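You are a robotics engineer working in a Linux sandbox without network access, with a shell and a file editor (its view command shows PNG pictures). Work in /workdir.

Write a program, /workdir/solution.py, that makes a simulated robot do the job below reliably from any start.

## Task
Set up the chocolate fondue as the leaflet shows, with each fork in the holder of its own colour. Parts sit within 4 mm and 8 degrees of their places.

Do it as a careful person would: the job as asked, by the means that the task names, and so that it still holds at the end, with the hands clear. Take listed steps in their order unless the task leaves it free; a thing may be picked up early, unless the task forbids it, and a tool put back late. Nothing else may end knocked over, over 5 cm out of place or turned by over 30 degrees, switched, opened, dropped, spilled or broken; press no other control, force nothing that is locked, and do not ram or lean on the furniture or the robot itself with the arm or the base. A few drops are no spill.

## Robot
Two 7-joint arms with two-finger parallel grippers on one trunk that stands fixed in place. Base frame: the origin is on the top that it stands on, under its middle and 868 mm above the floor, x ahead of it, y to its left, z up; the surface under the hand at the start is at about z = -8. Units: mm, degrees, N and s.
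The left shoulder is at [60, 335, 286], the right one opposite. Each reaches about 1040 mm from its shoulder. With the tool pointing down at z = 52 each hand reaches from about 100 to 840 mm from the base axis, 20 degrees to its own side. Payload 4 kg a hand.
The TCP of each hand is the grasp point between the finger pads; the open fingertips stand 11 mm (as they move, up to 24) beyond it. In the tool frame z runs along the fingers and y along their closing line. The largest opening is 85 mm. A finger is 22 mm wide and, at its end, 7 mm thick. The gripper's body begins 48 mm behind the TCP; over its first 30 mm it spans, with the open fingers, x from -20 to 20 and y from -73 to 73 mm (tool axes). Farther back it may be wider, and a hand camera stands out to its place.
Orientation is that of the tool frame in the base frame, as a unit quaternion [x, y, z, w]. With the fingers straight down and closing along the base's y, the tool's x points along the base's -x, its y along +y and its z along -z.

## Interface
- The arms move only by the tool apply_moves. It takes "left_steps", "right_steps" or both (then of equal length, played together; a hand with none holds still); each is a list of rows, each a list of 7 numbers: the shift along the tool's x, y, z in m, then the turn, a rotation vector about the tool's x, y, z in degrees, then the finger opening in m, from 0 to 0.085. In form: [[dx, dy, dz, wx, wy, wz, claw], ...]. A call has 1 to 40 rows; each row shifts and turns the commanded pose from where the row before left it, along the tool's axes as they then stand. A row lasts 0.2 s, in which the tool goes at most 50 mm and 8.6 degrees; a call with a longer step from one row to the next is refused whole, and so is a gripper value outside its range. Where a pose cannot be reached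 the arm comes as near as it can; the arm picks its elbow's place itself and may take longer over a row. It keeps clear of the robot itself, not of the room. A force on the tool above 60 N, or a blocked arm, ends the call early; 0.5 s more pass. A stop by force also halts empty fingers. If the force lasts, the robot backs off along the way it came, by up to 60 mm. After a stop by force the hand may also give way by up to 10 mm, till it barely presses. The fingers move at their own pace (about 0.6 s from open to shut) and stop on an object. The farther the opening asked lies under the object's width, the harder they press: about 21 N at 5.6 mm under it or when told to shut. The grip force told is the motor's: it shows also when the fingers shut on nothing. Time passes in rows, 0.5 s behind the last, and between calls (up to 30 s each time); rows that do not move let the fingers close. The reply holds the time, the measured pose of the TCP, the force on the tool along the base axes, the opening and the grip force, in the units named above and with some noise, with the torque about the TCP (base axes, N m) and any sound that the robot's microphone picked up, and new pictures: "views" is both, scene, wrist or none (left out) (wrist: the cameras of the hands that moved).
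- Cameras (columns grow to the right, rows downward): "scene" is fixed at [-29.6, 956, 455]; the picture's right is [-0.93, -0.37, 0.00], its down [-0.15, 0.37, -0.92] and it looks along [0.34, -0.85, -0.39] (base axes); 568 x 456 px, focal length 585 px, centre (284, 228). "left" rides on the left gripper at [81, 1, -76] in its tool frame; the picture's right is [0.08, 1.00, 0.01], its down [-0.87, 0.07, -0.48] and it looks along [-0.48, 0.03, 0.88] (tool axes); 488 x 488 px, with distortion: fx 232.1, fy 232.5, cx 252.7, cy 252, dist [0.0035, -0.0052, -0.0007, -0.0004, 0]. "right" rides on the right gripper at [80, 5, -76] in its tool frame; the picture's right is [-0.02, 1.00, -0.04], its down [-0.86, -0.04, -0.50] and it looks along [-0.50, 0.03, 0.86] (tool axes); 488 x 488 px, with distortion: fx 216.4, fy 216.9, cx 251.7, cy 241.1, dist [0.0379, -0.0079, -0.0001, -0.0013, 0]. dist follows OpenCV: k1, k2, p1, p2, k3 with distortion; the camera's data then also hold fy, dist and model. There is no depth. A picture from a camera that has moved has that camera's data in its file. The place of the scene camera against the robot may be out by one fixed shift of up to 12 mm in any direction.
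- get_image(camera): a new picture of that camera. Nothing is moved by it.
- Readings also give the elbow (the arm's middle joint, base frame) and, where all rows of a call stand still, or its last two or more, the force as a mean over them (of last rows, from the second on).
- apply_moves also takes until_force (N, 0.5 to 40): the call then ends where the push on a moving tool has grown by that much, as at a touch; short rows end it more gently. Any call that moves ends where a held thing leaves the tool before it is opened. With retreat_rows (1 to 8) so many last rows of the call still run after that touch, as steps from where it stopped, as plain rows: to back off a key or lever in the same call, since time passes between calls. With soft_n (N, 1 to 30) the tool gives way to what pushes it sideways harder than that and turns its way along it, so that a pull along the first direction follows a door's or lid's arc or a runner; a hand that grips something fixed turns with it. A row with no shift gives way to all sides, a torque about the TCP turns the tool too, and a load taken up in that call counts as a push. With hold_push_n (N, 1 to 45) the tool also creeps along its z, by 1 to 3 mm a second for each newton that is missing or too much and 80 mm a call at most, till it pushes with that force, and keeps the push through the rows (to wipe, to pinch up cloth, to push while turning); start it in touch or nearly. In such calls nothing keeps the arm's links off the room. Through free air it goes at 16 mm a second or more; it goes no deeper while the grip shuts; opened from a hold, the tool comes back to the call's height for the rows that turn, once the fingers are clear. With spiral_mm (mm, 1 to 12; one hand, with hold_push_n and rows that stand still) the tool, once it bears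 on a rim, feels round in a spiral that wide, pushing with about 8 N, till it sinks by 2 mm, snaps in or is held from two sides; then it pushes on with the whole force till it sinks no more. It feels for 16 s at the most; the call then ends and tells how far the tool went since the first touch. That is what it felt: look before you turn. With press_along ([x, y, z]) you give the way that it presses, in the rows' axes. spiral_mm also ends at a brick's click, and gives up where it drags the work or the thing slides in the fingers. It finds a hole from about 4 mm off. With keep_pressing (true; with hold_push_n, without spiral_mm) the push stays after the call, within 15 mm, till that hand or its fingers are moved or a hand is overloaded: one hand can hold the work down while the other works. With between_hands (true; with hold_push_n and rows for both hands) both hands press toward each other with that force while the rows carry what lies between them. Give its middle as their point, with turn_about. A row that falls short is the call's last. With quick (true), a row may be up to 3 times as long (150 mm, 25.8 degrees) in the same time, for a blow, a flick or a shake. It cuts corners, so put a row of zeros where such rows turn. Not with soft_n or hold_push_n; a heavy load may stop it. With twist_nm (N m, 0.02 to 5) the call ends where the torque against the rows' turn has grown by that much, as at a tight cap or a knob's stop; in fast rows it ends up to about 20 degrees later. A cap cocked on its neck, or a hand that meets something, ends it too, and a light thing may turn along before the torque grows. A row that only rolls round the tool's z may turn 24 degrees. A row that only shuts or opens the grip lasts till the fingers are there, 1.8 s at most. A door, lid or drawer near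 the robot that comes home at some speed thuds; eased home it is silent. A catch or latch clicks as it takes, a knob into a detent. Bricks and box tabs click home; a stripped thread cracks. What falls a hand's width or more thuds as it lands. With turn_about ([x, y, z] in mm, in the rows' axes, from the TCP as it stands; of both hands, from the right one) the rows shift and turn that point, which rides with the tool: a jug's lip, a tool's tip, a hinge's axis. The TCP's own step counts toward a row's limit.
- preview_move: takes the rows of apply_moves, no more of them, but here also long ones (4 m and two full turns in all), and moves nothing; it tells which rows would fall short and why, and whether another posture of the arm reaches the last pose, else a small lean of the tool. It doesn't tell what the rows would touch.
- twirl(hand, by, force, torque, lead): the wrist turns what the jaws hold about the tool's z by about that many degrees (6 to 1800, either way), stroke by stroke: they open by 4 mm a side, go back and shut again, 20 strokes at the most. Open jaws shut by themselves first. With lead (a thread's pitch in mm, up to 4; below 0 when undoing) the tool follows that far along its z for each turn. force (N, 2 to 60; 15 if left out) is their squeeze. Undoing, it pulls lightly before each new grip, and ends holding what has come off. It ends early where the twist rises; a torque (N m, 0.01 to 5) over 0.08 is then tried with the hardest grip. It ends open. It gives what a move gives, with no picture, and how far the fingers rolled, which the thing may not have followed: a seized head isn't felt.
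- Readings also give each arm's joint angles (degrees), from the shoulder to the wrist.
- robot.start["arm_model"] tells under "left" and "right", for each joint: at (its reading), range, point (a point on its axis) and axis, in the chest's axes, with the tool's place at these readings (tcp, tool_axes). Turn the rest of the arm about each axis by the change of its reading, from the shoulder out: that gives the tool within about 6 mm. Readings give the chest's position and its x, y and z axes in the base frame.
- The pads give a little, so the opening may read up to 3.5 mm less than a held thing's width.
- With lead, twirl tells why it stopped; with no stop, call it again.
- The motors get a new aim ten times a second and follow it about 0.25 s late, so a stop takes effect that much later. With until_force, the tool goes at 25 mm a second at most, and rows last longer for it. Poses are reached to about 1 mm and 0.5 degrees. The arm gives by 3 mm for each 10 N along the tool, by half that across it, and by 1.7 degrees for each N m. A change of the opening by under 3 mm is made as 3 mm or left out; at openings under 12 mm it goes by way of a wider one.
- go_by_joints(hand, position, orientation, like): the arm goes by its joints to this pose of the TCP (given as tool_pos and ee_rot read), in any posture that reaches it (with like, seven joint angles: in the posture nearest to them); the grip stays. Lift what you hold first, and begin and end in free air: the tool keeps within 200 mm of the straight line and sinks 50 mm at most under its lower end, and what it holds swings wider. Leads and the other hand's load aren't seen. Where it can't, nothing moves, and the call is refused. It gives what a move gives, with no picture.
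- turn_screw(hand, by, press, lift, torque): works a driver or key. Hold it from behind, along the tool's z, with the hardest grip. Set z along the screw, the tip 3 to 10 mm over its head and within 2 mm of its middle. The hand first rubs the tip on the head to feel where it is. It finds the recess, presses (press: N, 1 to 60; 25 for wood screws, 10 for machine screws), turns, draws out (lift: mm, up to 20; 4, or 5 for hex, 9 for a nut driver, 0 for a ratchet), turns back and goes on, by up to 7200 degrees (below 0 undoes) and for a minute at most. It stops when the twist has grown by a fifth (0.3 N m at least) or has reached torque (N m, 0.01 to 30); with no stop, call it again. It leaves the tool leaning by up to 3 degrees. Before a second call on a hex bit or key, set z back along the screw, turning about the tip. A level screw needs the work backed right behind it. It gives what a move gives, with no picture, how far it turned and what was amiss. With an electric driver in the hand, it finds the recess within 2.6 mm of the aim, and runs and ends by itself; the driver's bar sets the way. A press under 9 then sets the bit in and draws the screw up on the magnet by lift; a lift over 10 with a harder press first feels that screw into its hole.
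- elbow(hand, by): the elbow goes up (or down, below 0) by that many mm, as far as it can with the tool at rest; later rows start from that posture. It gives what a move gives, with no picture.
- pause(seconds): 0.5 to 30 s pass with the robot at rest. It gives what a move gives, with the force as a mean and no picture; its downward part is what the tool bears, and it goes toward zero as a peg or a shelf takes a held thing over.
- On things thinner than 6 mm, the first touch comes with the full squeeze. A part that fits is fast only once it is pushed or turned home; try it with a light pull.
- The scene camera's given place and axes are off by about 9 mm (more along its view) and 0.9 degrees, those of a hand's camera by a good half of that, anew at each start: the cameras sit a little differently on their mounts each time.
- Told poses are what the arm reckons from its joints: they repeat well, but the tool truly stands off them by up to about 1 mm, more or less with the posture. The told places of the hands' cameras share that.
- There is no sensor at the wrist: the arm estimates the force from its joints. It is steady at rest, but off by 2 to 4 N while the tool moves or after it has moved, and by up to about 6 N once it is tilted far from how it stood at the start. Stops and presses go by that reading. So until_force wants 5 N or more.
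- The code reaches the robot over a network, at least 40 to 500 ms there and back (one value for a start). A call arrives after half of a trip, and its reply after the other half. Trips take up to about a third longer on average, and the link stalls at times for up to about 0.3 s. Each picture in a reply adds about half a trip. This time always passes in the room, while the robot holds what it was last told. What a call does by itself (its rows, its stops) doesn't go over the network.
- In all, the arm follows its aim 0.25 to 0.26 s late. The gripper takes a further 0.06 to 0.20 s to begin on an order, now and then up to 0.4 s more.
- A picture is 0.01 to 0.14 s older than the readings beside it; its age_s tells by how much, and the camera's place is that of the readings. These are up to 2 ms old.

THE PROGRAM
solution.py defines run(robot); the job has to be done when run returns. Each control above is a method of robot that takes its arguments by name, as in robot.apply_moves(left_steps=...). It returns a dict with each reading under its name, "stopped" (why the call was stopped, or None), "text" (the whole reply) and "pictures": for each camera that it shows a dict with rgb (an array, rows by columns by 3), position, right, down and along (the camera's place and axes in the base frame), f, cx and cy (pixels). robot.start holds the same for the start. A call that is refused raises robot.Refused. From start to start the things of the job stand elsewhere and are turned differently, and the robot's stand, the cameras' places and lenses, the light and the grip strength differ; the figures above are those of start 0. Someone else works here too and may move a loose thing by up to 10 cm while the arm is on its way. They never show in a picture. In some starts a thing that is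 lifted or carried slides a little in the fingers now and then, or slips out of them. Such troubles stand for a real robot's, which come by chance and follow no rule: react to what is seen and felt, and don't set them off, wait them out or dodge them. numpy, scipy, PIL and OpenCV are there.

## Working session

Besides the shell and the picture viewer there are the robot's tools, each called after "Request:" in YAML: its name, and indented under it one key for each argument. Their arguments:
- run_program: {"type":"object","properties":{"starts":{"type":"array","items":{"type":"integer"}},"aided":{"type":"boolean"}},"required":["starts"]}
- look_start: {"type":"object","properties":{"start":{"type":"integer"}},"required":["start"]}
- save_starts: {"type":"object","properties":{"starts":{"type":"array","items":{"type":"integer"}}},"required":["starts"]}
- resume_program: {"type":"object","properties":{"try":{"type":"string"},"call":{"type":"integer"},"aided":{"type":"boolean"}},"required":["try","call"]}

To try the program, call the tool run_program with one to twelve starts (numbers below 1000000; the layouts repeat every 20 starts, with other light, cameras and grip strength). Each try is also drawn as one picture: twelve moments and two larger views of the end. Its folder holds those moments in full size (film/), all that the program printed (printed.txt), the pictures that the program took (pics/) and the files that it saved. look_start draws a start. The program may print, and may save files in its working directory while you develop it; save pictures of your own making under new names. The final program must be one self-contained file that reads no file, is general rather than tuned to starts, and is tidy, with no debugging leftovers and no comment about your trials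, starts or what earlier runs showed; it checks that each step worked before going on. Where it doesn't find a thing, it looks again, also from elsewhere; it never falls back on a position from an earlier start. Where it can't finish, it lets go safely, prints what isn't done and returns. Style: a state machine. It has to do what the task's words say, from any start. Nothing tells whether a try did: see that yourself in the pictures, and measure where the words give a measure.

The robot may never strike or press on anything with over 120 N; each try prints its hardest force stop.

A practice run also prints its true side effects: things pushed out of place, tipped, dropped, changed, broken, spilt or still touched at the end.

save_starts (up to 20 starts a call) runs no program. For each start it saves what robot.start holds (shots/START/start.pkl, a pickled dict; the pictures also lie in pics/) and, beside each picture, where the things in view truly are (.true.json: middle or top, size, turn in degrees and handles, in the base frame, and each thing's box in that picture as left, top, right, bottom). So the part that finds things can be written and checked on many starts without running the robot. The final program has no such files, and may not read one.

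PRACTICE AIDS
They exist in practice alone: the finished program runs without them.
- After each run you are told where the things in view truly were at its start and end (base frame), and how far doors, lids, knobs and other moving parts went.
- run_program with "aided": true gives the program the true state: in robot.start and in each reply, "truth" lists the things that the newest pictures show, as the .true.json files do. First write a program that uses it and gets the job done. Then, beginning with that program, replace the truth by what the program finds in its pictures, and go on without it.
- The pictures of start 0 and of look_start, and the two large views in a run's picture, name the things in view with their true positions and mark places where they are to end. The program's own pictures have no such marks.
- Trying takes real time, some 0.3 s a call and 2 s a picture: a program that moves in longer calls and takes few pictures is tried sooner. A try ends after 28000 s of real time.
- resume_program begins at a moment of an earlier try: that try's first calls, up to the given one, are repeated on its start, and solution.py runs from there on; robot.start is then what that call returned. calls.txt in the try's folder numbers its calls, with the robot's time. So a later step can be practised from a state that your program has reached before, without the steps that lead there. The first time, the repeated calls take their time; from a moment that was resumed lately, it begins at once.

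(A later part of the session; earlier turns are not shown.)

```bash
cd /workdir && cat src/10_head.py src/20_geom.py src/30_view.py src/35_kit.py
```

```text
"""Sets up the chocolate fondue as its leaflet shows.

Order: burner cup, fuel tub, flame ring, three legs, pot ring, pot, four forks.
All positions come from the hand cameras, which are first calibrated on the
speckles of the granite base.  A state machine then takes each part through
find, grasp, carry, seat, release and verify.  Units: mm, degrees, N.
"""
from dataclasses import dataclass, field, replace
from itertools import product

import cv2
import numpy as np
from scipy.optimize import least_squares
from scipy.spatial.transform import Rotation
# ---------------------------------------------------------------- geometry

UP = np.array([0.0, 0.0, 1.0])
DOWN = np.diag([-1.0, 1.0, -1.0])


def first(pair):
    return pair[0]


def turn(vector):
    """Rotation matrix of a rotation vector in degrees."""
    return cv2.Rodrigues(np.radians(np.asarray(vector, float)))[0]


def spin(yaw):
    return turn([0, 0, yaw])


def pointing(axis):
    """Axes whose z is the given direction and whose y is level."""
    x, y, z = axis
    return spin(np.degrees(np.arctan2(y, x))) @ turn([0, np.degrees(np.arctan2(np.hypot(x, y), z)), 0])


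def rotvec(R):
    return Rotation.from_matrix(R).as_rotvec(degrees=True)


def frame(yaw, tilt=0.0, roll=0.0):
    """Tool axes: fingers down, turned by yaw; a negative tilt raises the camera."""
    return spin(yaw) @ turn([0, -tilt, 0]) @ turn([roll, 0, 0]) @ DOWN


def angles(R, near=0.0):
    """Inverse of frame(), with the yaw unwrapped toward `near`."""
    M = R @ DOWN
    yaw = np.degrees(np.arctan2(M[1, 0], M[0, 0]))
    return np.array([near + wrap(yaw - near), np.degrees(np.arcsin(M[2, 0])),
                     np.degrees(np.arctan2(M[2, 1], M[2, 2]))])


def wrap(angle, period=360.0):
    return (angle + period / 2) % period - period / 2


def norm(v):
    return np.linalg.norm(v, axis=-1)


def unit(v):
    return v / np.maximum(norm(v), 1e-9)[..., None]


def polar(radius, angle, z=0.0):
    a = np.radians(angle)
    return np.stack(np.broadcast_arrays(radius * np.cos(a), radius * np.sin(a), z), -1)


def around(count):
    return np.arange(count) * 360.0 / count


@dataclass
class Pose:
    p: np.ndarray
    R: np.ndarray = field(default_factory=lambda: np.eye(3))

    def __call__(self, points):
        return np.asarray(points, float) @ self.R.T + self.p

    def __matmul__(self, other):
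        return Pose(self(other.p), self.R @ other.R)

    def inverse(self):
        return Pose(-self.R.T @ self.p, self.R.T)

    def moved(self, shift):
        return Pose(self.p + shift, self.R)

    def nudged(self, x):
        """Shifted by x[:3] and turned about its origin by x[3:], in outer axes."""
        return Pose(self.p + x[:3], turn(x[3:]) @ self.R)

    @property
    def axis(self):
        return self.R[:, 2]

    @property
    def lean(self):
        return np.degrees(np.arccos(np.clip(self.R[2, 2], -1, 1)))

    @property
    def yaw(self):
        return np.degrees(np.arctan2(self.R[1, 0] - self.R[0, 1], self.R[0, 0] + self.R[1, 1]))


def grid(pose, half_x, half_y, step):
    """Points on the xy plane of a pose, laid out as a picture."""
    x, y = np.meshgrid(np.arange(-half_x, half_x + 1e-6, step), np.arange(-half_y, half_y + 1e-6, step))
    return pose(np.stack([x, y, 0 * x], -1))


# ---------------------------------------------------------------- the hand

CAMERA_IN_TOOL = np.array([80.0, 0.0, -76.0])
PAD_HALF_WIDTH = 11.0


def tip_reach(gap):
    """How far the fingertips stand beyond the TCP at this opening."""
    return 11 + 57 * (np.sqrt(1 - ((gap / 2 - 6) / 57) ** 2) - 0.768)


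def prism(half_width, corners, step=6.0):
    """Points on a plate with these corners in the yz plane, reaching `half_width` to either side in x."""
    corners = np.array(corners, float)
    rim = np.concatenate([np.linspace(a, b, int(norm(b - a) / step) + 1, endpoint=False)
                          for a, b in zip(corners, np.roll(corners, -1, 0))])
    return np.array([[x, y, z] for x in np.linspace(-half_width, half_width, int(2 * half_width / step) + 2)
                     for y, z in rim])


def box(low, high, step=9.0):
    """Points on the surface of a box."""
    axes = [np.linspace(a, b, int((b - a) / step) + 2) for a, b in zip(low, high)]
    points = np.stack(np.meshgrid(*axes), -1).reshape(-1, 3)
    return points[((points == low) | (points == high)).any(1)]


def finger_bodies(gap):
    """The two pads, then the links behind them, each as points in tool axes."""
    g, t = gap / 2, tip_reach(gap)
    crank = np.radians(33) - np.arcsin((g - 6) / 57)
    y, z = 31 + 32 * np.cos(crank), -83 + 32 * np.sin(crank)
    one_side = [prism(PAD_HALF_WIDTH, [(g, t), (g + 7.5, t), (g + 14, t - 32), (g, t - 38)]),
                prism(13.5, [(g + 2, t - 38), (g + 14, t - 32), (g + 31, t - 46), (g + 31, t - 57), (g + 2, t - 52)]),
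                prism(13.5, [(g + 31, t - 48), (y + 7, z + 2), (y, z - 7), (g + 20, t - 55)]),
                prism(19.5, [(g + 2, t - 42), (g + 12, t - 42), (20, -78), (8, -72)])]
    return [body * (1, side, 1) for body in one_side for side in (1, -1)]


PALM = [box((-20, -38, -78), (20, 38, -52)),
        np.concatenate([polar(r, around(28), z) for z in range(-140, -77, 10) for r in (38, 29)])]
BEHIND_PALM = [box((-60, -20, -120), (-38, 20, -85)), box((66, -16, -125), (100, 20, -70)),
               box((-46, -46, -330), (46, 46, -138), 20), box((46, -46, -170), (82, 46, -138), 15)]
# ---------------------------------------------------------------- pictures

class View:
    """A picture of a hand camera, with its lens and its place."""

    def __init__(self, picture, tool, gap):
        self.rgb = np.asarray(picture["rgb"], np.float32)
        self.tool, self.gap = tool, gap
        axes = np.array([picture["right"], picture["down"], picture["along"]]).T
        self.told = Pose(np.array(picture["position"], float), Rotation.from_matrix(axes).as_matrix())
        self.focal = np.array([picture["f"], picture.get("fy", picture["f"])])
        self.centre = np.array([picture["cx"], picture["cy"]]) - 0.5
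        self.dist = np.array(picture.get("dist", np.zeros(5)), float)
        self.size = np.array(self.rgb.shape[1::-1])
        self.adjust(np.zeros(6), np.ones(3))

    def mount(self, correction):
        self.pose = self.told @ Pose(correction[:3], turn(correction[3:]))

    def adjust(self, correction, white):
        """Applies the camera's calibration: its true mounting and its white balance."""
        self.mount(correction)
        self.colour = self.rgb * np.float32(white)
        self.grey = self.colour.mean(2)
        self.clear = 1 - self.cover([self.tool(body) for body in finger_bodies(self.gap) + PALM], 4)

    def cover(self, bodies, margin):
        """Mask of the pixels behind some convex bodies, each given by its points."""
        mask = np.zeros(self.rgb.shape[:2], np.uint8)
        for points in bodies:
            local = (points - self.pose.p) @ self.pose.R
            points = points[local[:, 2] > 0.35 * norm(local[:, :2])]
            if len(points) > 2:
                cv2.fillConvexPoly(mask, cv2.convexHull(np.round(self.project(points)).astype(np.int32)), 1)
        return cv2.dilate(mask, np.ones((2 * margin + 1,) * 2, np.uint8)).astype(np.float32)

    def clear_of(self, points):
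        """Mask of the pixels that show neither the hand nor a dense cloud of points."""
        mask = np.pad(self.clear, 1)
        columns, rows = np.clip(np.round(self.project(points)) + 1, 0, self.size + 1).astype(int).T
        mask[rows, columns] = 0
        return cv2.erode(mask[1:-1, 1:-1], np.ones((4, 4), np.uint8))

    def distort(self, x, y):
        k1, k2, p1, p2, k3 = self.dist
        r2 = np.minimum(x * x + y * y, 3.0)
        gain = 1 + r2 * (k1 + r2 * (k2 + r2 * k3))
        return np.stack([x * gain + 2 * p1 * x * y + p2 * (r2 + 2 * x * x),
                         y * gain + p1 * (r2 + 2 * y * y) + 2 * p2 * x * y], -1)

    def project(self, points):
        local = (points - self.pose.p) @ self.pose.R
        depth = np.maximum(local[..., 2], 0.1 * norm(local) + 1e-6)
        return self.distort(local[..., 0] / depth, local[..., 1] / depth) * self.focal + self.centre

    def rays(self, pixels):
        """Lines of sight through pixels, in camera axes."""
        seen = (pixels - self.centre) / self.focal
        ideal = seen.copy()
        for _ in range(6):
            ideal += seen - self.distort(ideal[..., 0], ideal[..., 1])
        return np.concatenate([ideal, np.ones(ideal.shape[:-1] + (1,))], -1)

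    def on_level(self, rays, z):
        d = rays @ self.pose.R.T
        return self.pose.p + d * ((z - self.pose.p[2]) / d[..., 2])[..., None]

    def sample(self, image, points):
        return lookup(image, self.project(points))


def lookup(image, pixels):
    """Values of an image at an array of pixel positions; zero outside it."""
    flat = np.float32(pixels).reshape(-1, 2)
    padded = np.zeros((len(flat) // 1024 + 1, 1024, 2), np.float32)
    padded.reshape(-1, 2)[:len(flat)] = flat
    values = cv2.remap(image, padded, None, cv2.INTER_LINEAR)
    return values.reshape((-1,) + image.shape[2:])[:len(flat)].reshape(pixels.shape[:-1] + image.shape[2:])


def blur(image, sigma):
    return cv2.GaussianBlur(image, (0, 0), sigma)


def ramp(value, low, high):
    return np.clip((value - low) / (high - low), 0, 1)
# ---------------------------------------------------------------- the kit, at its nominal size

@dataclass
class Tube:
    """An upright rod or ring within a part."""
    z0: float
    z1: float
    radius: float
    hole: float = 0.0
    x: float = 0.0
    y: float = 0.0
    top_radius: float = None
    marked: tuple = ()      # radii of the circles on its top that show against the part itself
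    drawn: bool = True      # False if it only stands in for a shape's bulk

    def __post_init__(self):
        if self.top_radius is None:
            self.top_radius = self.radius

    def scaled(self, k):
        return Tube(*(k * v for v in (self.z0, self.z1, self.radius, self.hole, self.x, self.y, self.top_radius)),
                    tuple(k * r for r in self.marked), self.drawn)


@dataclass
class Grip:
    """How a part is held: across its middle, or by its wall at `offset` from the middle."""
    width: float
    tips: tuple             # heights for the lowest fingertip corner, the best one first
    offset: float = 0.0
    lying: tuple = ()       # heights on its axis at which it is taken when it lies, the best one first
    play: tuple = (1.5, 0.3, 1.5, 0.4, 2, 0.4)      # how much it may settle in the fingers, along and about the tool's axes

    def scaled(self, k):
        return replace(self, width=k * self.width, tips=tuple(k * z for z in self.tips), offset=k * self.offset,
                       lying=tuple(k * z for z in self.lying))


@dataclass
class Kind:
    """What a part looks like.  Its origin is the middle of its underside."""
    name: str
    tubes: list
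    probes: list = ()       # (paint, height, inner radius, outer radius, weight): what to look for
    may_lean: float = 3.0   # how far from upright it is commonly found
    tips_over: bool = False     # whether it stands only by leaning on its holder
    period: float = 0.0     # the turn after which it looks the same; 0 if it is round
    key: tuple = None       # (paint, points, share): at least that share of the points shows the paint; -1: none does
    coat: tuple = None      # (paint, range of heights, radius): where that paint shows from any side
    grip: Grip = None
    least: tuple = (0, 0)   # the least score of the probes and the least share of edges that count as seeing it

    def scaled(self, k):
        return replace(self, tubes=[t.scaled(k) for t in self.tubes],
                       grip=self.grip and self.grip.scaled(k),
                       coat=self.coat and (self.coat[0], np.multiply(self.coat[1], k), self.coat[2] * k),
                       key=self.key and (self.key[0], self.key[1] * k, self.key[2]),
                       probes=[(paint, z * k, r0 * k, r1 * k, w) for paint, z, r0, r1, w in self.probes])

    @property
    def height(self):
        return max(t.z1 for t in self.tubes)

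    @property
    def radius(self):
        return max(np.hypot(t.x, t.y) + max(t.radius, t.top_radius) for t in self.tubes)


COLOURS = ("red", "green", "blue", "yellow")
SLAB_HALF = np.array([130.0, 82.0])
SLAB_THICKNESS = 18.2
OWN_ERROR = np.array([0.35, 0.35, 0.35, 0.06, 0.06, 0.06])
HOLDER_SPOTS = np.array([[x * 110.2, y * 39.4, 0] for x in (-1, 1) for y in (-1, 1)])
HOLDER_HEIGHT = 38.8
SOCKET_SPOTS = polar(61.05, np.array([90, 210, 330]))
SOCKET_HEIGHT = 14.65
ROD_PLAY, WALL_PLAY = (0.2, 0.2, 1, 0.15, 0.15, 0.1), (2, 1, 2, 2, 3, 2)

BASE = Kind("granite base",
            [Tube(0, HOLDER_HEIGHT, 11.27, 4.3, x, y, marked=(4.3,)) for x, y, _ in HOLDER_SPOTS]
            + [Tube(0, SOCKET_HEIGHT, 10.3, 5, x, y) for x, y, _ in SOCKET_SPOTS] + [Tube(0, 4.95, 30.4, 26.6)])
CUP = Kind("burner cup", [Tube(0, 25, 25.4, 22.2, marked=(25.4, 22.2)), Tube(0, 2.5, 22.5)],
           [("rim", 25, 21, 26.5, 1), ("grey", 25, 0, 24, 0.4), ("grey", 25, 29, 34, -0.3), ("iron", 25, 22, 25, -0.5)],
           coat=("grey", (2, 23), 20), grip=Grip(50.8, (8, 13.5), lying=(17, 12)), least=(0.78, 0.58))
TUB = Kind("fuel tub", [Tube(0, 33.7, 20.5, marked=(18.25,))], [("blue", 33.7, 0, 17, 1), ("blue", 33.7, 23, 28, -1)],
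           may_lean=25, key=("blue", polar(15, around(16), 33.7), 0.55), coat=("grey", (3, 30), 12),
           grip=Grip(41, (23.5,), lying=(20, 28, 14)), least=(0.42, 0.4))
FLAME = Kind("flame ring", [Tube(0, 17.8, 27.9, 10.5, marked=(10.5,))],
             [("copper", 17.8, 12, 27, 0.9), ("copper", 17.8, 0, 8, -0.3), ("copper", 17.8, 32, 38, -0.7),
              ("rim", 17.8, 9, 12, 0.4)],
             period=45, key=("copper", polar(19.5, around(8), 17.8), -1), coat=("copper", (3, 15), 19),
             grip=Grip(55.8, (4,), lying=(13, 9)), least=(0.6, 0.55))
LEG = Kind("leg", [Tube(0, 11, 4.2), Tube(11, 13.5, 4.6, top_radius=7.4), Tube(13.5, 86.5, 7.4), Tube(86.5, 94, 3.8),
                   Tube(94, 98.6, 3.8, top_radius=1.5)],
           [("iron", z, *band) for z in (20, 40, 60, 80) for band in ((0, 5, 0.25), (11, 15, -0.25))],
           coat=("iron", (15, 85), 0), grip=Grip(14.8, (54, 64), lying=(60, 72, 48, 36, 24), play=ROD_PLAY), least=(0.3, 0.48))
RING = Kind("pot ring", [Tube(0, 7.6, 55, 45.5)] + [Tube(0, 7.6, 11.2, 5, x, y) for x, y, _ in SOCKET_SPOTS],
            [("iron", 6, 46, 54, 1), ("iron", 6, 28, 39, -0.7), ("iron", 6, 60, 68, -0.4)],
            period=120, key=("iron", np.concatenate([spot + polar(8, around(8), 6) for spot in SOCKET_SPOTS]), 0.4),
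            coat=("iron", (2, 6), 50), grip=Grip(11.2, (-6,), 49.6, play=WALL_PLAY), least=(0.3, 0.55))
POT = Kind("pot", [Tube(0, 8, 43), Tube(8, 17.3, 46.5, top_radius=52.8), Tube(17.3, 66.6, 52.8, marked=(49.5, 52.8)),
                   *[Tube(48, 66, 9, x=x, drawn=False) for x in range(60, 104, 7)]],
           [("rim", 67, 49, 54, 1), ("red", 67, 0, 44, -0.4), ("red", 45, 50, 60, 0.6)], may_lean=12,
           period=360, key=("red", np.array([[x, y, 56] for x in range(66, 108, 6) for y in (-7, 0, 7)]), 0.4),
           coat=("red", (15, 60), 53), grip=Grip(6.6, (42,), 49.6, play=WALL_PLAY), least=(0.45, 0.45))
FORKS = {colour: Kind(f"{colour} fork",
                      [Tube(0, 44, 2.6, drawn=False), Tube(44, 90, 1.8), Tube(90, 96, 3.7, top_radius=5.8),
                       Tube(96, 133.5, 5.8, top_radius=5.9, marked=(5.9,)), Tube(133.5, 146.3, 5.9, top_radius=6.3),
                       Tube(146.3, 153.5, 6.3, top_radius=4.7)],
                      [(colour, z, 0, 4, 1 / 3) for z in (138, 143, 148)] + [(colour, 143, 10, 14, -1)], may_lean=6, tips_over=True,
                      key=(colour, np.outer((138, 143, 148), UP), 0.5), coat=(colour, (136, 151), 0),
                      grip=Grip(12.6, (112, 122), lying=(112, 124, 102, 142), play=ROD_PLAY), least=(0.55, 0.4))
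         for colour in COLOURS}

GLASSES = [Kind("glass", [Tube(0, z + 7, 30, top_radius=40)], [("rim", z, r - 2.5, r + 1.5, 1)])
           for z in (66, 72, 78) for r in (32, 35)]
BLOCK_HEIGHT = 11.7
BOARD_FITTINGS = Kind("stands and blocks of the board, from under the base's middle",
                      [Tube(0, 12, 12, x=-171.5, y=y) for y in (4.5, 59.5, 113.5)]
                      + [Tube(0, 39, 12, x=x, y=-31) for x in (203, 262, 321, 380)]
                      + [Tube(0, BLOCK_HEIGHT, 7, x=x - 295, y=y + 65) for r in (40, 50, 60) for x, y, _ in polar(r, around(4))])
BOARD_MIDDLE, BOARD_HALF, BOARD_THICKNESS = np.array([0, 19.5]), np.array([435, 133]), 12.0


@dataclass(eq=False)
class Item:
    """A thing in the room."""
    kind: Kind
    pose: Pose
    inspections: int = 0    # how often it has been looked at from close by
    vague: bool = False     # whether it is seen too poorly to tell its ends apart

    @property
    def middle(self):
        return self.pose(self.kind.height / 2 * UP)

    @property
    def top(self):
        return self.surface(5)[:, 2].max()

    def surface(self, step=1.4):
        points = []
        for t in self.kind.tubes:
            widest = max(t.radius, t.top_radius)
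            a = around(int(6.3 * widest / step) + 4)
            for share in np.linspace(0, 1, int((t.z1 - t.z0) / step) + 2):
                outer, z = t.radius + share * (t.top_radius - t.radius), t.z0 + share * (t.z1 - t.z0)
                radii = np.append(np.arange(t.hole, outer, step), outer) if share in (0, 1) else [outer]
                points += [polar(r, a, z) + (t.x, t.y, 0) for r in radii]
        return self.pose(np.concatenate(points))
```

```bash
cd /workdir && cat src/40_fit.py src/42_tumbled.py
```

```text
# ---------------------------------------------------------------- finding and fitting parts

# Hue, its leeway and the least saturation.
PAINTS = {"red": (0, 19, 0.42), "copper": (21, 13, 0.48), "yellow": (52, 16, 0.45),
          "green": (122, 40, 0.25), "blue": (214, 28, 0.25)}


def paint(view, name):
    """For each pixel, how well it matches a paint, from 0 to 1."""
    hue, saturation, _ = cv2.split(cv2.cvtColor(view.colour / 255, cv2.COLOR_RGB2HSV))
    shade = view.grey / np.median(view.grey[view.clear > 0])
    if name == "iron":
        return np.float32(ramp(shade, 0.78, 0.48) * ramp(saturation, 0.5, 0.3))
    if name == "grey":
        return np.float32(ramp(saturation, 0.26, 0.14))
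    middle, width, least = PAINTS[name]
    return np.float32(ramp(np.abs(wrap(hue - middle)), width + 2, width - 2)
                      * ramp(saturation, least - 0.06, least + 0.06) * ramp(shade, 0.15, 0.25))


def contrast_image(view):
    r, g, b = cv2.split(view.colour)
    return cv2.merge([view.grey, r - g, b - g])


def edge_field(image):
    """Edge strength times (cos, sin) of twice the direction across the edge."""
    image = blur(image, 0.7)
    gy, gx = np.gradient(image / (blur(image[..., 0], 4)[..., None] + 20), axis=(0, 1))
    tensor = np.stack([(gx * gx - gy * gy).sum(2), (2 * gx * gy).sum(2)], -1)
    return tensor / ((gx * gx + gy * gy).sum(2)[..., None] + 0.03 ** 2)


def candidates(kind, views, centre, half, count):
    """The likeliest spots for a part that stands upright within a box round `centre`: [(score, point)]."""
    step = 1.5
    reach = step * np.ceil(max(p[3] for p in kind.probes) / step)
    floor = grid(Pose(np.asarray(centre, float)), half[0] + reach, half[1] + reach, step)
    offsets = grid(Pose(np.zeros(3)), reach, reach, step)
    distance, direction = norm(offsets), 2 * np.arctan2(offsets[..., 1], offsets[..., 0])
    paints = {name: [paint(v, name) for v in views] for name in {p[0] for p in kind.probes} - {"rim"}}
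    score = 0
    for name, z, inner, outer, weight in kind.probes:
        points = floor + z * UP
        seen = [v.sample(v.clear, points) > 0.99 for v in views]
        total = np.maximum(np.sum(seen, 0), 3)
        band = (distance >= inner) & (distance <= outer)
        kernel = np.float32(weight * band / band.sum())
        if name == "rim":
            mean = sum(edge_field(v.sample(contrast_image(v), points)) * s[..., None]
                       for v, s in zip(views, seen)) / total[..., None]
            layers = [(mean[..., 0], kernel * np.cos(direction)), (mean[..., 1], kernel * np.sin(direction))]
        else:
            layers = [(sum(v.sample(p, points) * s for v, p, s in zip(views, paints[name], seen)) / total, kernel)]
        score = score + sum(cv2.filter2D(np.float32(layer), -1, np.float32(k)) for layer, k in layers)
    inner = slice(int(reach / step), -int(reach / step))
    score, floor, found = score[inner, inner], floor[inner, inner], []
    for _ in range(count):
        at = np.unravel_index(score.argmax(), score.shape)
        found.append((float(score[at]), floor[at]))
        score[norm(floor - floor[at]) < max(16, 0.6 * kind.radius)] = -1
    return found


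def blocked(tubes, points, eye, both_ways):
    """Whether the line of sight to each point runs through the tubes (if both_ways, also behind it)."""
    ray = eye - points
    rise = np.where(np.abs(ray[:, 2]) < 1e-6, 1e-6, ray[:, 2])
    flat = ray[:, :2]
    hit = np.zeros(len(points), bool)
    for t in tubes:
        ends = np.sort([(t.z0 + 0.2 - points[:, 2]) / rise, (t.z1 - 0.2 - points[:, 2]) / rise], 0)
        first, last = np.maximum(ends[0], np.where(both_ways, -9, 0)), np.minimum(ends[1], 1)
        start = points[:, :2] - (t.x, t.y)
        nearest = np.clip(-(start * flat).sum(1) / ((flat * flat).sum(1) + 1e-9), first, last)
        near, a, b = (norm(start + s[:, None] * flat) for s in (nearest, first, last))
        hit |= (first < last) & (near < min(t.radius, t.top_radius) - 0.2) & (np.maximum(a, b) > t.hole + 0.2 * (t.hole > 0))
    return hit


def outline(tubes, eye):
    """Points and directions of the edges of a part that show from `eye`, in the part's axes."""
    points, directions, marked = [], [], []
    for t in (t for t in tubes if t.drawn):
        middle = np.array([t.x, t.y, 0])
        circles = {(t.z0, t.radius), (t.z1, t.top_radius), (t.z0, t.hole), (t.z1, t.hole)} | {(t.z1, r) for r in t.marked}
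        for z, r in sorted(c for c in circles if c[1] > 2):
            a = around(int(np.clip(1.8 * r, 12, 64)))
            points.append(middle + polar(r, a, z))
            directions.append(polar(1, a + 90))
            marked.append(np.full(len(a), z == t.z1 and r in t.marked))
        bearing = np.degrees(np.arctan2(eye[1] - t.y, eye[0] - t.x))
        away = np.hypot(eye[0] - t.x, eye[1] - t.y)
        share = (np.arange(int((t.z1 - t.z0) / 3)) + 0.5) * 3 / (t.z1 - t.z0)
        for side in (-1, 1) if away > 1.3 * t.radius else ():
            a = bearing + side * np.degrees(np.arccos(t.radius / away))
            low, high = polar(t.radius, a, t.z0), polar(t.top_radius, a, t.z1)
            points.append(middle + low + share[:, None] * (high - low))
            directions.append(np.tile(unit(high - low), (len(share), 1)))
            marked.append(np.zeros(len(share), bool))
    points, directions, marked = map(np.concatenate, (points, directions, marked))
    shown = ~blocked(tubes, points, eye, ~marked)
    return points[shown], directions[shown]


def find_edges(view, points, directions, reach):
    """Looks across each model edge for the picture's edge, up to `reach` mm away.

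    An edge must be plain on one side, which those of the granite's speckles are not.
    Returns the normals of the planes through the camera and the edges, and which edges were found.
    """
    pixels = view.project(points)
    along = unit(view.project(points + 0.1 * directions) - pixels)
    across = along[:, ::-1] * (1, -1)
    span = np.maximum(reach * view.focal[0] / norm(points - view.pose.p), 1.2)[:, None]
    offsets = span * np.linspace(-1, 1, 17)
    line = pixels[:, None] + offsets[..., None] * across[:, None]
    image = contrast_image(view)
    ahead, behind = (sum(lookup(image, line + (side * across + k * along)[:, None]) for k in (-1, 0, 1)) / 3
                     for side in (0.8, -0.8))
    strength = norm(ahead - behind) / ((ahead + behind)[..., 0].mean(1, keepdims=True) / 2 + 20)
    flanks = np.array([[lookup(view.grey, line + (side * across + k * along)[:, None]) for k in np.linspace(-3, 3, 5)]
                       for side in (1.8, -1.8)])
    plain = (flanks.std(1) < 0.1 * (flanks.mean(1) + 20)).any(0)
    crest = (strength[:, 1:-1] >= strength[:, :-2]) & (strength[:, 1:-1] >= strength[:, 2:]) & plain[:, 1:-1]
    best = 1 + (crest * strength[:, 1:-1] * np.hanning(23)[4:-4]).argmax(1)
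    row = np.arange(len(points))
    found = crest[row, best - 1] & (strength[row, best] > 0.05)
    shift = offsets[row, best] + span[:, 0] / 8 * peak(*(strength[row, best + k] for k in (-1, 0, 1)))
    rays = view.rays(pixels + np.where(found, shift, 0)[:, None] * across) @ view.pose.R.T
    return unit(np.cross(rays, directions)), found


def visible_outline(kind, pose, view, others):
    points, directions = outline(kind.tubes, pose.inverse()(view.pose.p))
    points, directions = pose(points), directions @ pose.R.T
    shown = view.sample(view.clear, points) > 0.99
    shown &= norm(np.cross(unit(points - view.pose.p), directions)) > 0.2
    for other in others:
        into = other.pose.inverse()
        shown &= ~blocked(other.kind.tubes, into(points), into(view.pose.p), False)
    return points[shown], directions[shown]


@dataclass
class Fit:
    pose: Pose
    support: float = 0.0    # share of the model's edges that the pictures show
    count: int = 0          # number of the model's edge points that were in view
    growth: float = 1.0
    lead: float = 1.0       # by how much it beats the fit of the part turned end for end


def fit(kind, pose, views, spread, reaches=(3, 2, 1.2), others=(), growth=0.0, pivot=None):
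    """Moves a part's model onto the edges in the views.

    `spread` is how far the pose may be off: (x, y, z, about x, about y, about z), in the axes of
    `pivot`, or else in the part's own.
    """
    pivot, result, drift = pivot or pose, Fit(pose), np.zeros(7)
    on_pivot = pivot.inverse() @ pose
    prior = np.diag(1 / np.maximum([*spread[:3], *np.radians(spread[3:]), growth], 1e-5))
    for reach in reaches:
        rows, errors, scales, count = [], [], [], 0
        for view in views:
            points, directions = visible_outline(kind.scaled(result.growth), result.pose, view, others)
            count += len(points)
            if len(points):
                normals, found = find_edges(view, points, directions, reach)
                points, normals = points[found], normals[found]
                arm = points - pivot(drift[:3])
                rows.append(np.column_stack([normals @ pivot.R, np.cross(arm, normals) @ pivot.R, (arm * normals).sum(1)]))
                errors.append(((points - view.pose.p) * normals).sum(1))
                scales.append(0.2 + 0.3 * norm(points - view.pose.p) / view.focal[0])
        if not count:
            return Fit(pose)
        rows, errors, scales = map(np.concatenate, (rows, errors, scales))
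        x = np.zeros(7)
        for loose in np.geomspace(max(reach / 0.5, 1), 1, 6):
            weight = 0.5 / scales / np.sqrt(1 + ((errors + rows @ x) / (scales * loose)) ** 2)
            x = np.linalg.lstsq(np.vstack([rows * weight[:, None], prior]),
                                -np.concatenate([errors * weight, prior @ drift]), rcond=None)[0]
        drift += x
        support = (np.abs(errors + rows @ x) < 1.6 * scales).sum() / count
        result = Fit(pivot @ Pose(drift[:3].copy(), turn(np.degrees(drift[3:6]))) @ on_pivot, support, count, 1 + drift[6])
    return result


def paint_at(views, name, points, unseen=0.5):
    """How well the views show a paint at each of the points."""
    seen = [v.sample(v.clear, points) > 0.99 for v in views]
    return (sum(v.sample(paint(v, name), points) * s for v, s in zip(views, seen)) + 0.01 * unseen) / (sum(seen) + 0.01)


def turned_to_key(kind, pose, views):
    """The pose, turned about its axis till the part's eyes, dots or handle lie where they are seen."""
    name, points, share = kind.key
    yaws = np.arange(0, kind.period, 1.0)
    score = np.sign(share) * paint_at(views, name, np.array([pose(points @ spin(y).T) for y in yaws])).mean(1)
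    top = np.clip(score - 0.5 * (score.max() + np.median(score)), 0, None)
    top *= np.abs(wrap(yaws - yaws[score.argmax()], kind.period)) < 20
    phase = np.angle((top * np.exp(2j * np.pi * yaws / kind.period)).sum())
    return pose @ Pose(np.zeros(3), spin(phase * kind.period / (2 * np.pi)))


def settle(kind, point, views, others=()):
    """The best fit of a part near a candidate spot: upright if that fits well, else leaning."""
    pose = Pose(point)
    if kind.period:
        pose = turned_to_key(kind, pose, views)
    best = fit(kind, pose, views, (3, 3, 1, 1, 1, 2), (3, 2, 1.2), others)
    top = Pose(kind.height * UP)
    leans = [np.zeros(3)] + [polar(0.7 * kind.may_lean, a) for a in around(6) if kind.may_lean > 3]
    for lean in leans:
        if best.support > 0.75 and lean.any():
            break
        start = (pose @ top).nudged(np.r_[0, 0, 0, lean]) @ top.inverse()
        tried = fit(kind, start, views, (8, 8, 5, 12, 12, 2), (6, 4, 2.5, 1.5, 1.2), others)
        if tried.support > best.support + 0.03:
            best = tried
    return replace(best, pose=turned_to_key(kind, best.pose, views)) if kind.period not in (0, 120) else best


def convincing(kind, found, views):
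    """Whether a fit shows that the part is really there.  Where the edges are clear, a sheen may hide some paint."""
    if kind.key:
        name, points, share = kind.key
        if paint_at(views, name, found.pose(points), unseen=1).mean() < share * (0.4 if found.support > 0.78 else 1):
            return False
    return found.support >= kind.least[1]
# ---------------------------------------------------------------- parts that have fallen

def smoothness(view):
    """One where the picture is plain or shows a straight edge, zero on the granite's speckles."""
    return np.float32(ramp(cv2.cornerMinEigenVal(np.log(blur(view.grey, 0.7) + 12), 4), 0.003, 0.0006))


class Likeness:
    """Rates many guesses at once of where a part's middle is and which way its axis points."""
    POINTS = 40

    def __init__(self, kind, views, known, terrain):
        self.kind, self.views, self.known, self.terrain = kind, views, known, terrain
        cloud = np.concatenate([thing.surface(2) for thing in known])
        self.clear = [v.clear_of(cloud) for v in views]
        middle = kind.height / 2 * UP
        tubes = [t for t in kind.tubes if not (t.x or t.y)]
        outlines = [outline(tubes, middle + polar(300, a)[[1, 2, 0]]) for a in range(5, 180, 10)]
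        picks = [np.linspace(0, len(points) - 1, self.POINTS).astype(int) for points, _ in outlines]
        self.outlines = np.array([[p[k] - middle, p[k] + d[k] - middle] for (p, d), k in zip(outlines, picks)])
        self.probes = [(name, polar((inner + outer) / 2, around(6 if outer > 6 else 1), z) - middle, weight)
                       for name, z, inner, outer, weight in kind.probes if name != "rim"]
        self.edges = [blur(edge_field(contrast_image(v)), 1) * clear[..., None] for v, clear in zip(views, self.clear)]
        self.paints = {name: [blur(paint(v, name) * (smoothness(v) if name in ("iron", "grey") else 1), 1) * clear
                              for v, clear in zip(views, self.clear)] for name, _, _ in [kind.coat, *self.probes]}

    def coat_at(self, points):
        return sum(v.sample(image, points) for v, image in zip(self.views, self.paints[self.kind.coat[0]]))

    def out_of_rest(self, middles, axes):
        """How far the part's axis would reach into the ground, or one half of it would hang in the air."""
        points = np.array([middles + share * self.kind.height * axes for share in (-0.5, -0.25, 0, 0.25, 0.5)])
        sunk = self.terrain.ground[Terrain.cells(points)] - points[..., 2]
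        aloft = points[..., 2] - self.terrain.maps[-1][Terrain.cells(points)] - self.kind.radius
        return sunk.max(0).clip(0) + np.maximum(aloft[:3].min(0), aloft[2:].min(0)).clip(0)

    def __call__(self, middles, axes):
        total, seen = 0, 0
        for k, view in enumerate(self.views):
            toward = unit(view.pose.p - middles)
            side = unit(np.cross(axes, toward))
            facing = np.stack([np.cross(side, axes), side, axes], 1)
            aspect = np.degrees(np.arccos(0.999 * (toward * axes).sum(1))).astype(int) // 10
            pixels = view.project(middles[:, None, None] + self.outlines[aspect] @ facing[:, None])
            x, y = np.moveaxis(unit(pixels[:, 1] - pixels[:, 0]), -1, 0)
            edges = lookup(self.edges[k], pixels[:, 0])
            total += 2 * (edges[..., 0] * (y * y - x * x) - edges[..., 1] * 2 * x * y).mean(1)
            for name, points, weight in self.probes:
                total += weight * view.sample(self.paints[name][k], middles[:, None] + points @ facing).mean(1)
            seen += lookup(view.clear + self.clear[k], pixels[:, 0]).mean(1) / 2
        return total / np.maximum(seen, 3) - 0.03 * self.out_of_rest(middles, axes)


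def fallen_poses(likeness, space, count=8):
    """Likely poses, in any posture, of a part that shows its paint at some of the points of `space`."""
    dice, kind = np.random.default_rng(0), likeness.kind
    _, z, radius = kind.coat
    evidence = np.float64(likeness.coat_at(space)) ** 4 + 1e-9
    tries = 40000
    axes = unit(dice.normal(size=(tries, 3)))
    middles = (space[dice.choice(len(space), tries, p=evidence / evidence.sum())]
               - (dice.uniform(*z, (tries, 1)) - kind.height / 2) * axes
               + radius * unit(np.cross(axes, dice.normal(size=(tries, 3)))))
    scores = np.concatenate([likeness(middles[k:k + 4000], axes[k:k + 4000]) for k in range(0, tries, 4000)])
    reach = max(kind.height / 2, kind.tubes[0].radius)
    for keep, step in zip(np.geomspace(4000, 300, 40).astype(int), np.geomspace(5, 0.5, 40)):
        best = np.argsort(-scores)[:keep]
        middles, axes, scores = middles[best], axes[best], scores[best]
        turned = unit(axes + dice.normal(0, step / reach, (keep, 3)))
        shifted = (middles + dice.normal(0, 0.4 * step, (keep, 3)) + dice.normal(0, step, (keep, 1)) * axes
                   + dice.uniform(-0.5, 0.5, (keep, 1)) * kind.height * (turned - axes))
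        new = likeness(shifted, turned)
        better = new > scores
        middles[better], axes[better], scores[better] = shifted[better], turned[better], new[better]
    found = []
    while len(found) < count and scores.max() > 0:
        k = scores.argmax()
        found.append(Pose(middles[k] - kind.height / 2 * axes[k], pointing(axes[k])))
        scores[norm(middles - middles[k]) + reach * norm(axes - axes[k]) < 12] = 0
    return found


def fit_fallen(likeness, space):
    """The likeliest fit of a part in any posture."""
    kind, views, known = likeness.kind, likeness.views, likeness.known
    guesses, rated = fallen_poses(likeness, space), [(0.0, Fit(Pose(np.zeros(3))))]
    for pose in guesses + [guess @ Pose(kind.height * UP, turn([0, 180, 0])) for guess in guesses]:
        if kind.grip.lying or pose.lean < 90:
            pose = fit(kind, pose, views, (4, 4, 4, 6, 6, 0), (4, 2.5), known).pose
            pose = turned_to_key(kind, pose, views) if kind.period > 90 else Pose(pose.p, pointing(pose.axis))
            found = fit(kind, pose, views, (4, 4, 4, 6, 6, 2), others=known)
            middle, axis = found.pose([kind.height / 2 * UP]), found.pose.axis[None]
            if found.count > 60 and likeness.out_of_rest(middle, axis)[0] < 5:
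                rated.append((found.support + likeness(middle, axis)[0] / 3, found))
    top, best = max(rated, key=first)
    reversed_ratings = [rating for rating, found in rated if found.pose.axis @ best.pose.axis < -0.5]
    return replace(best, lead=top - max(reversed_ratings, default=0))
```

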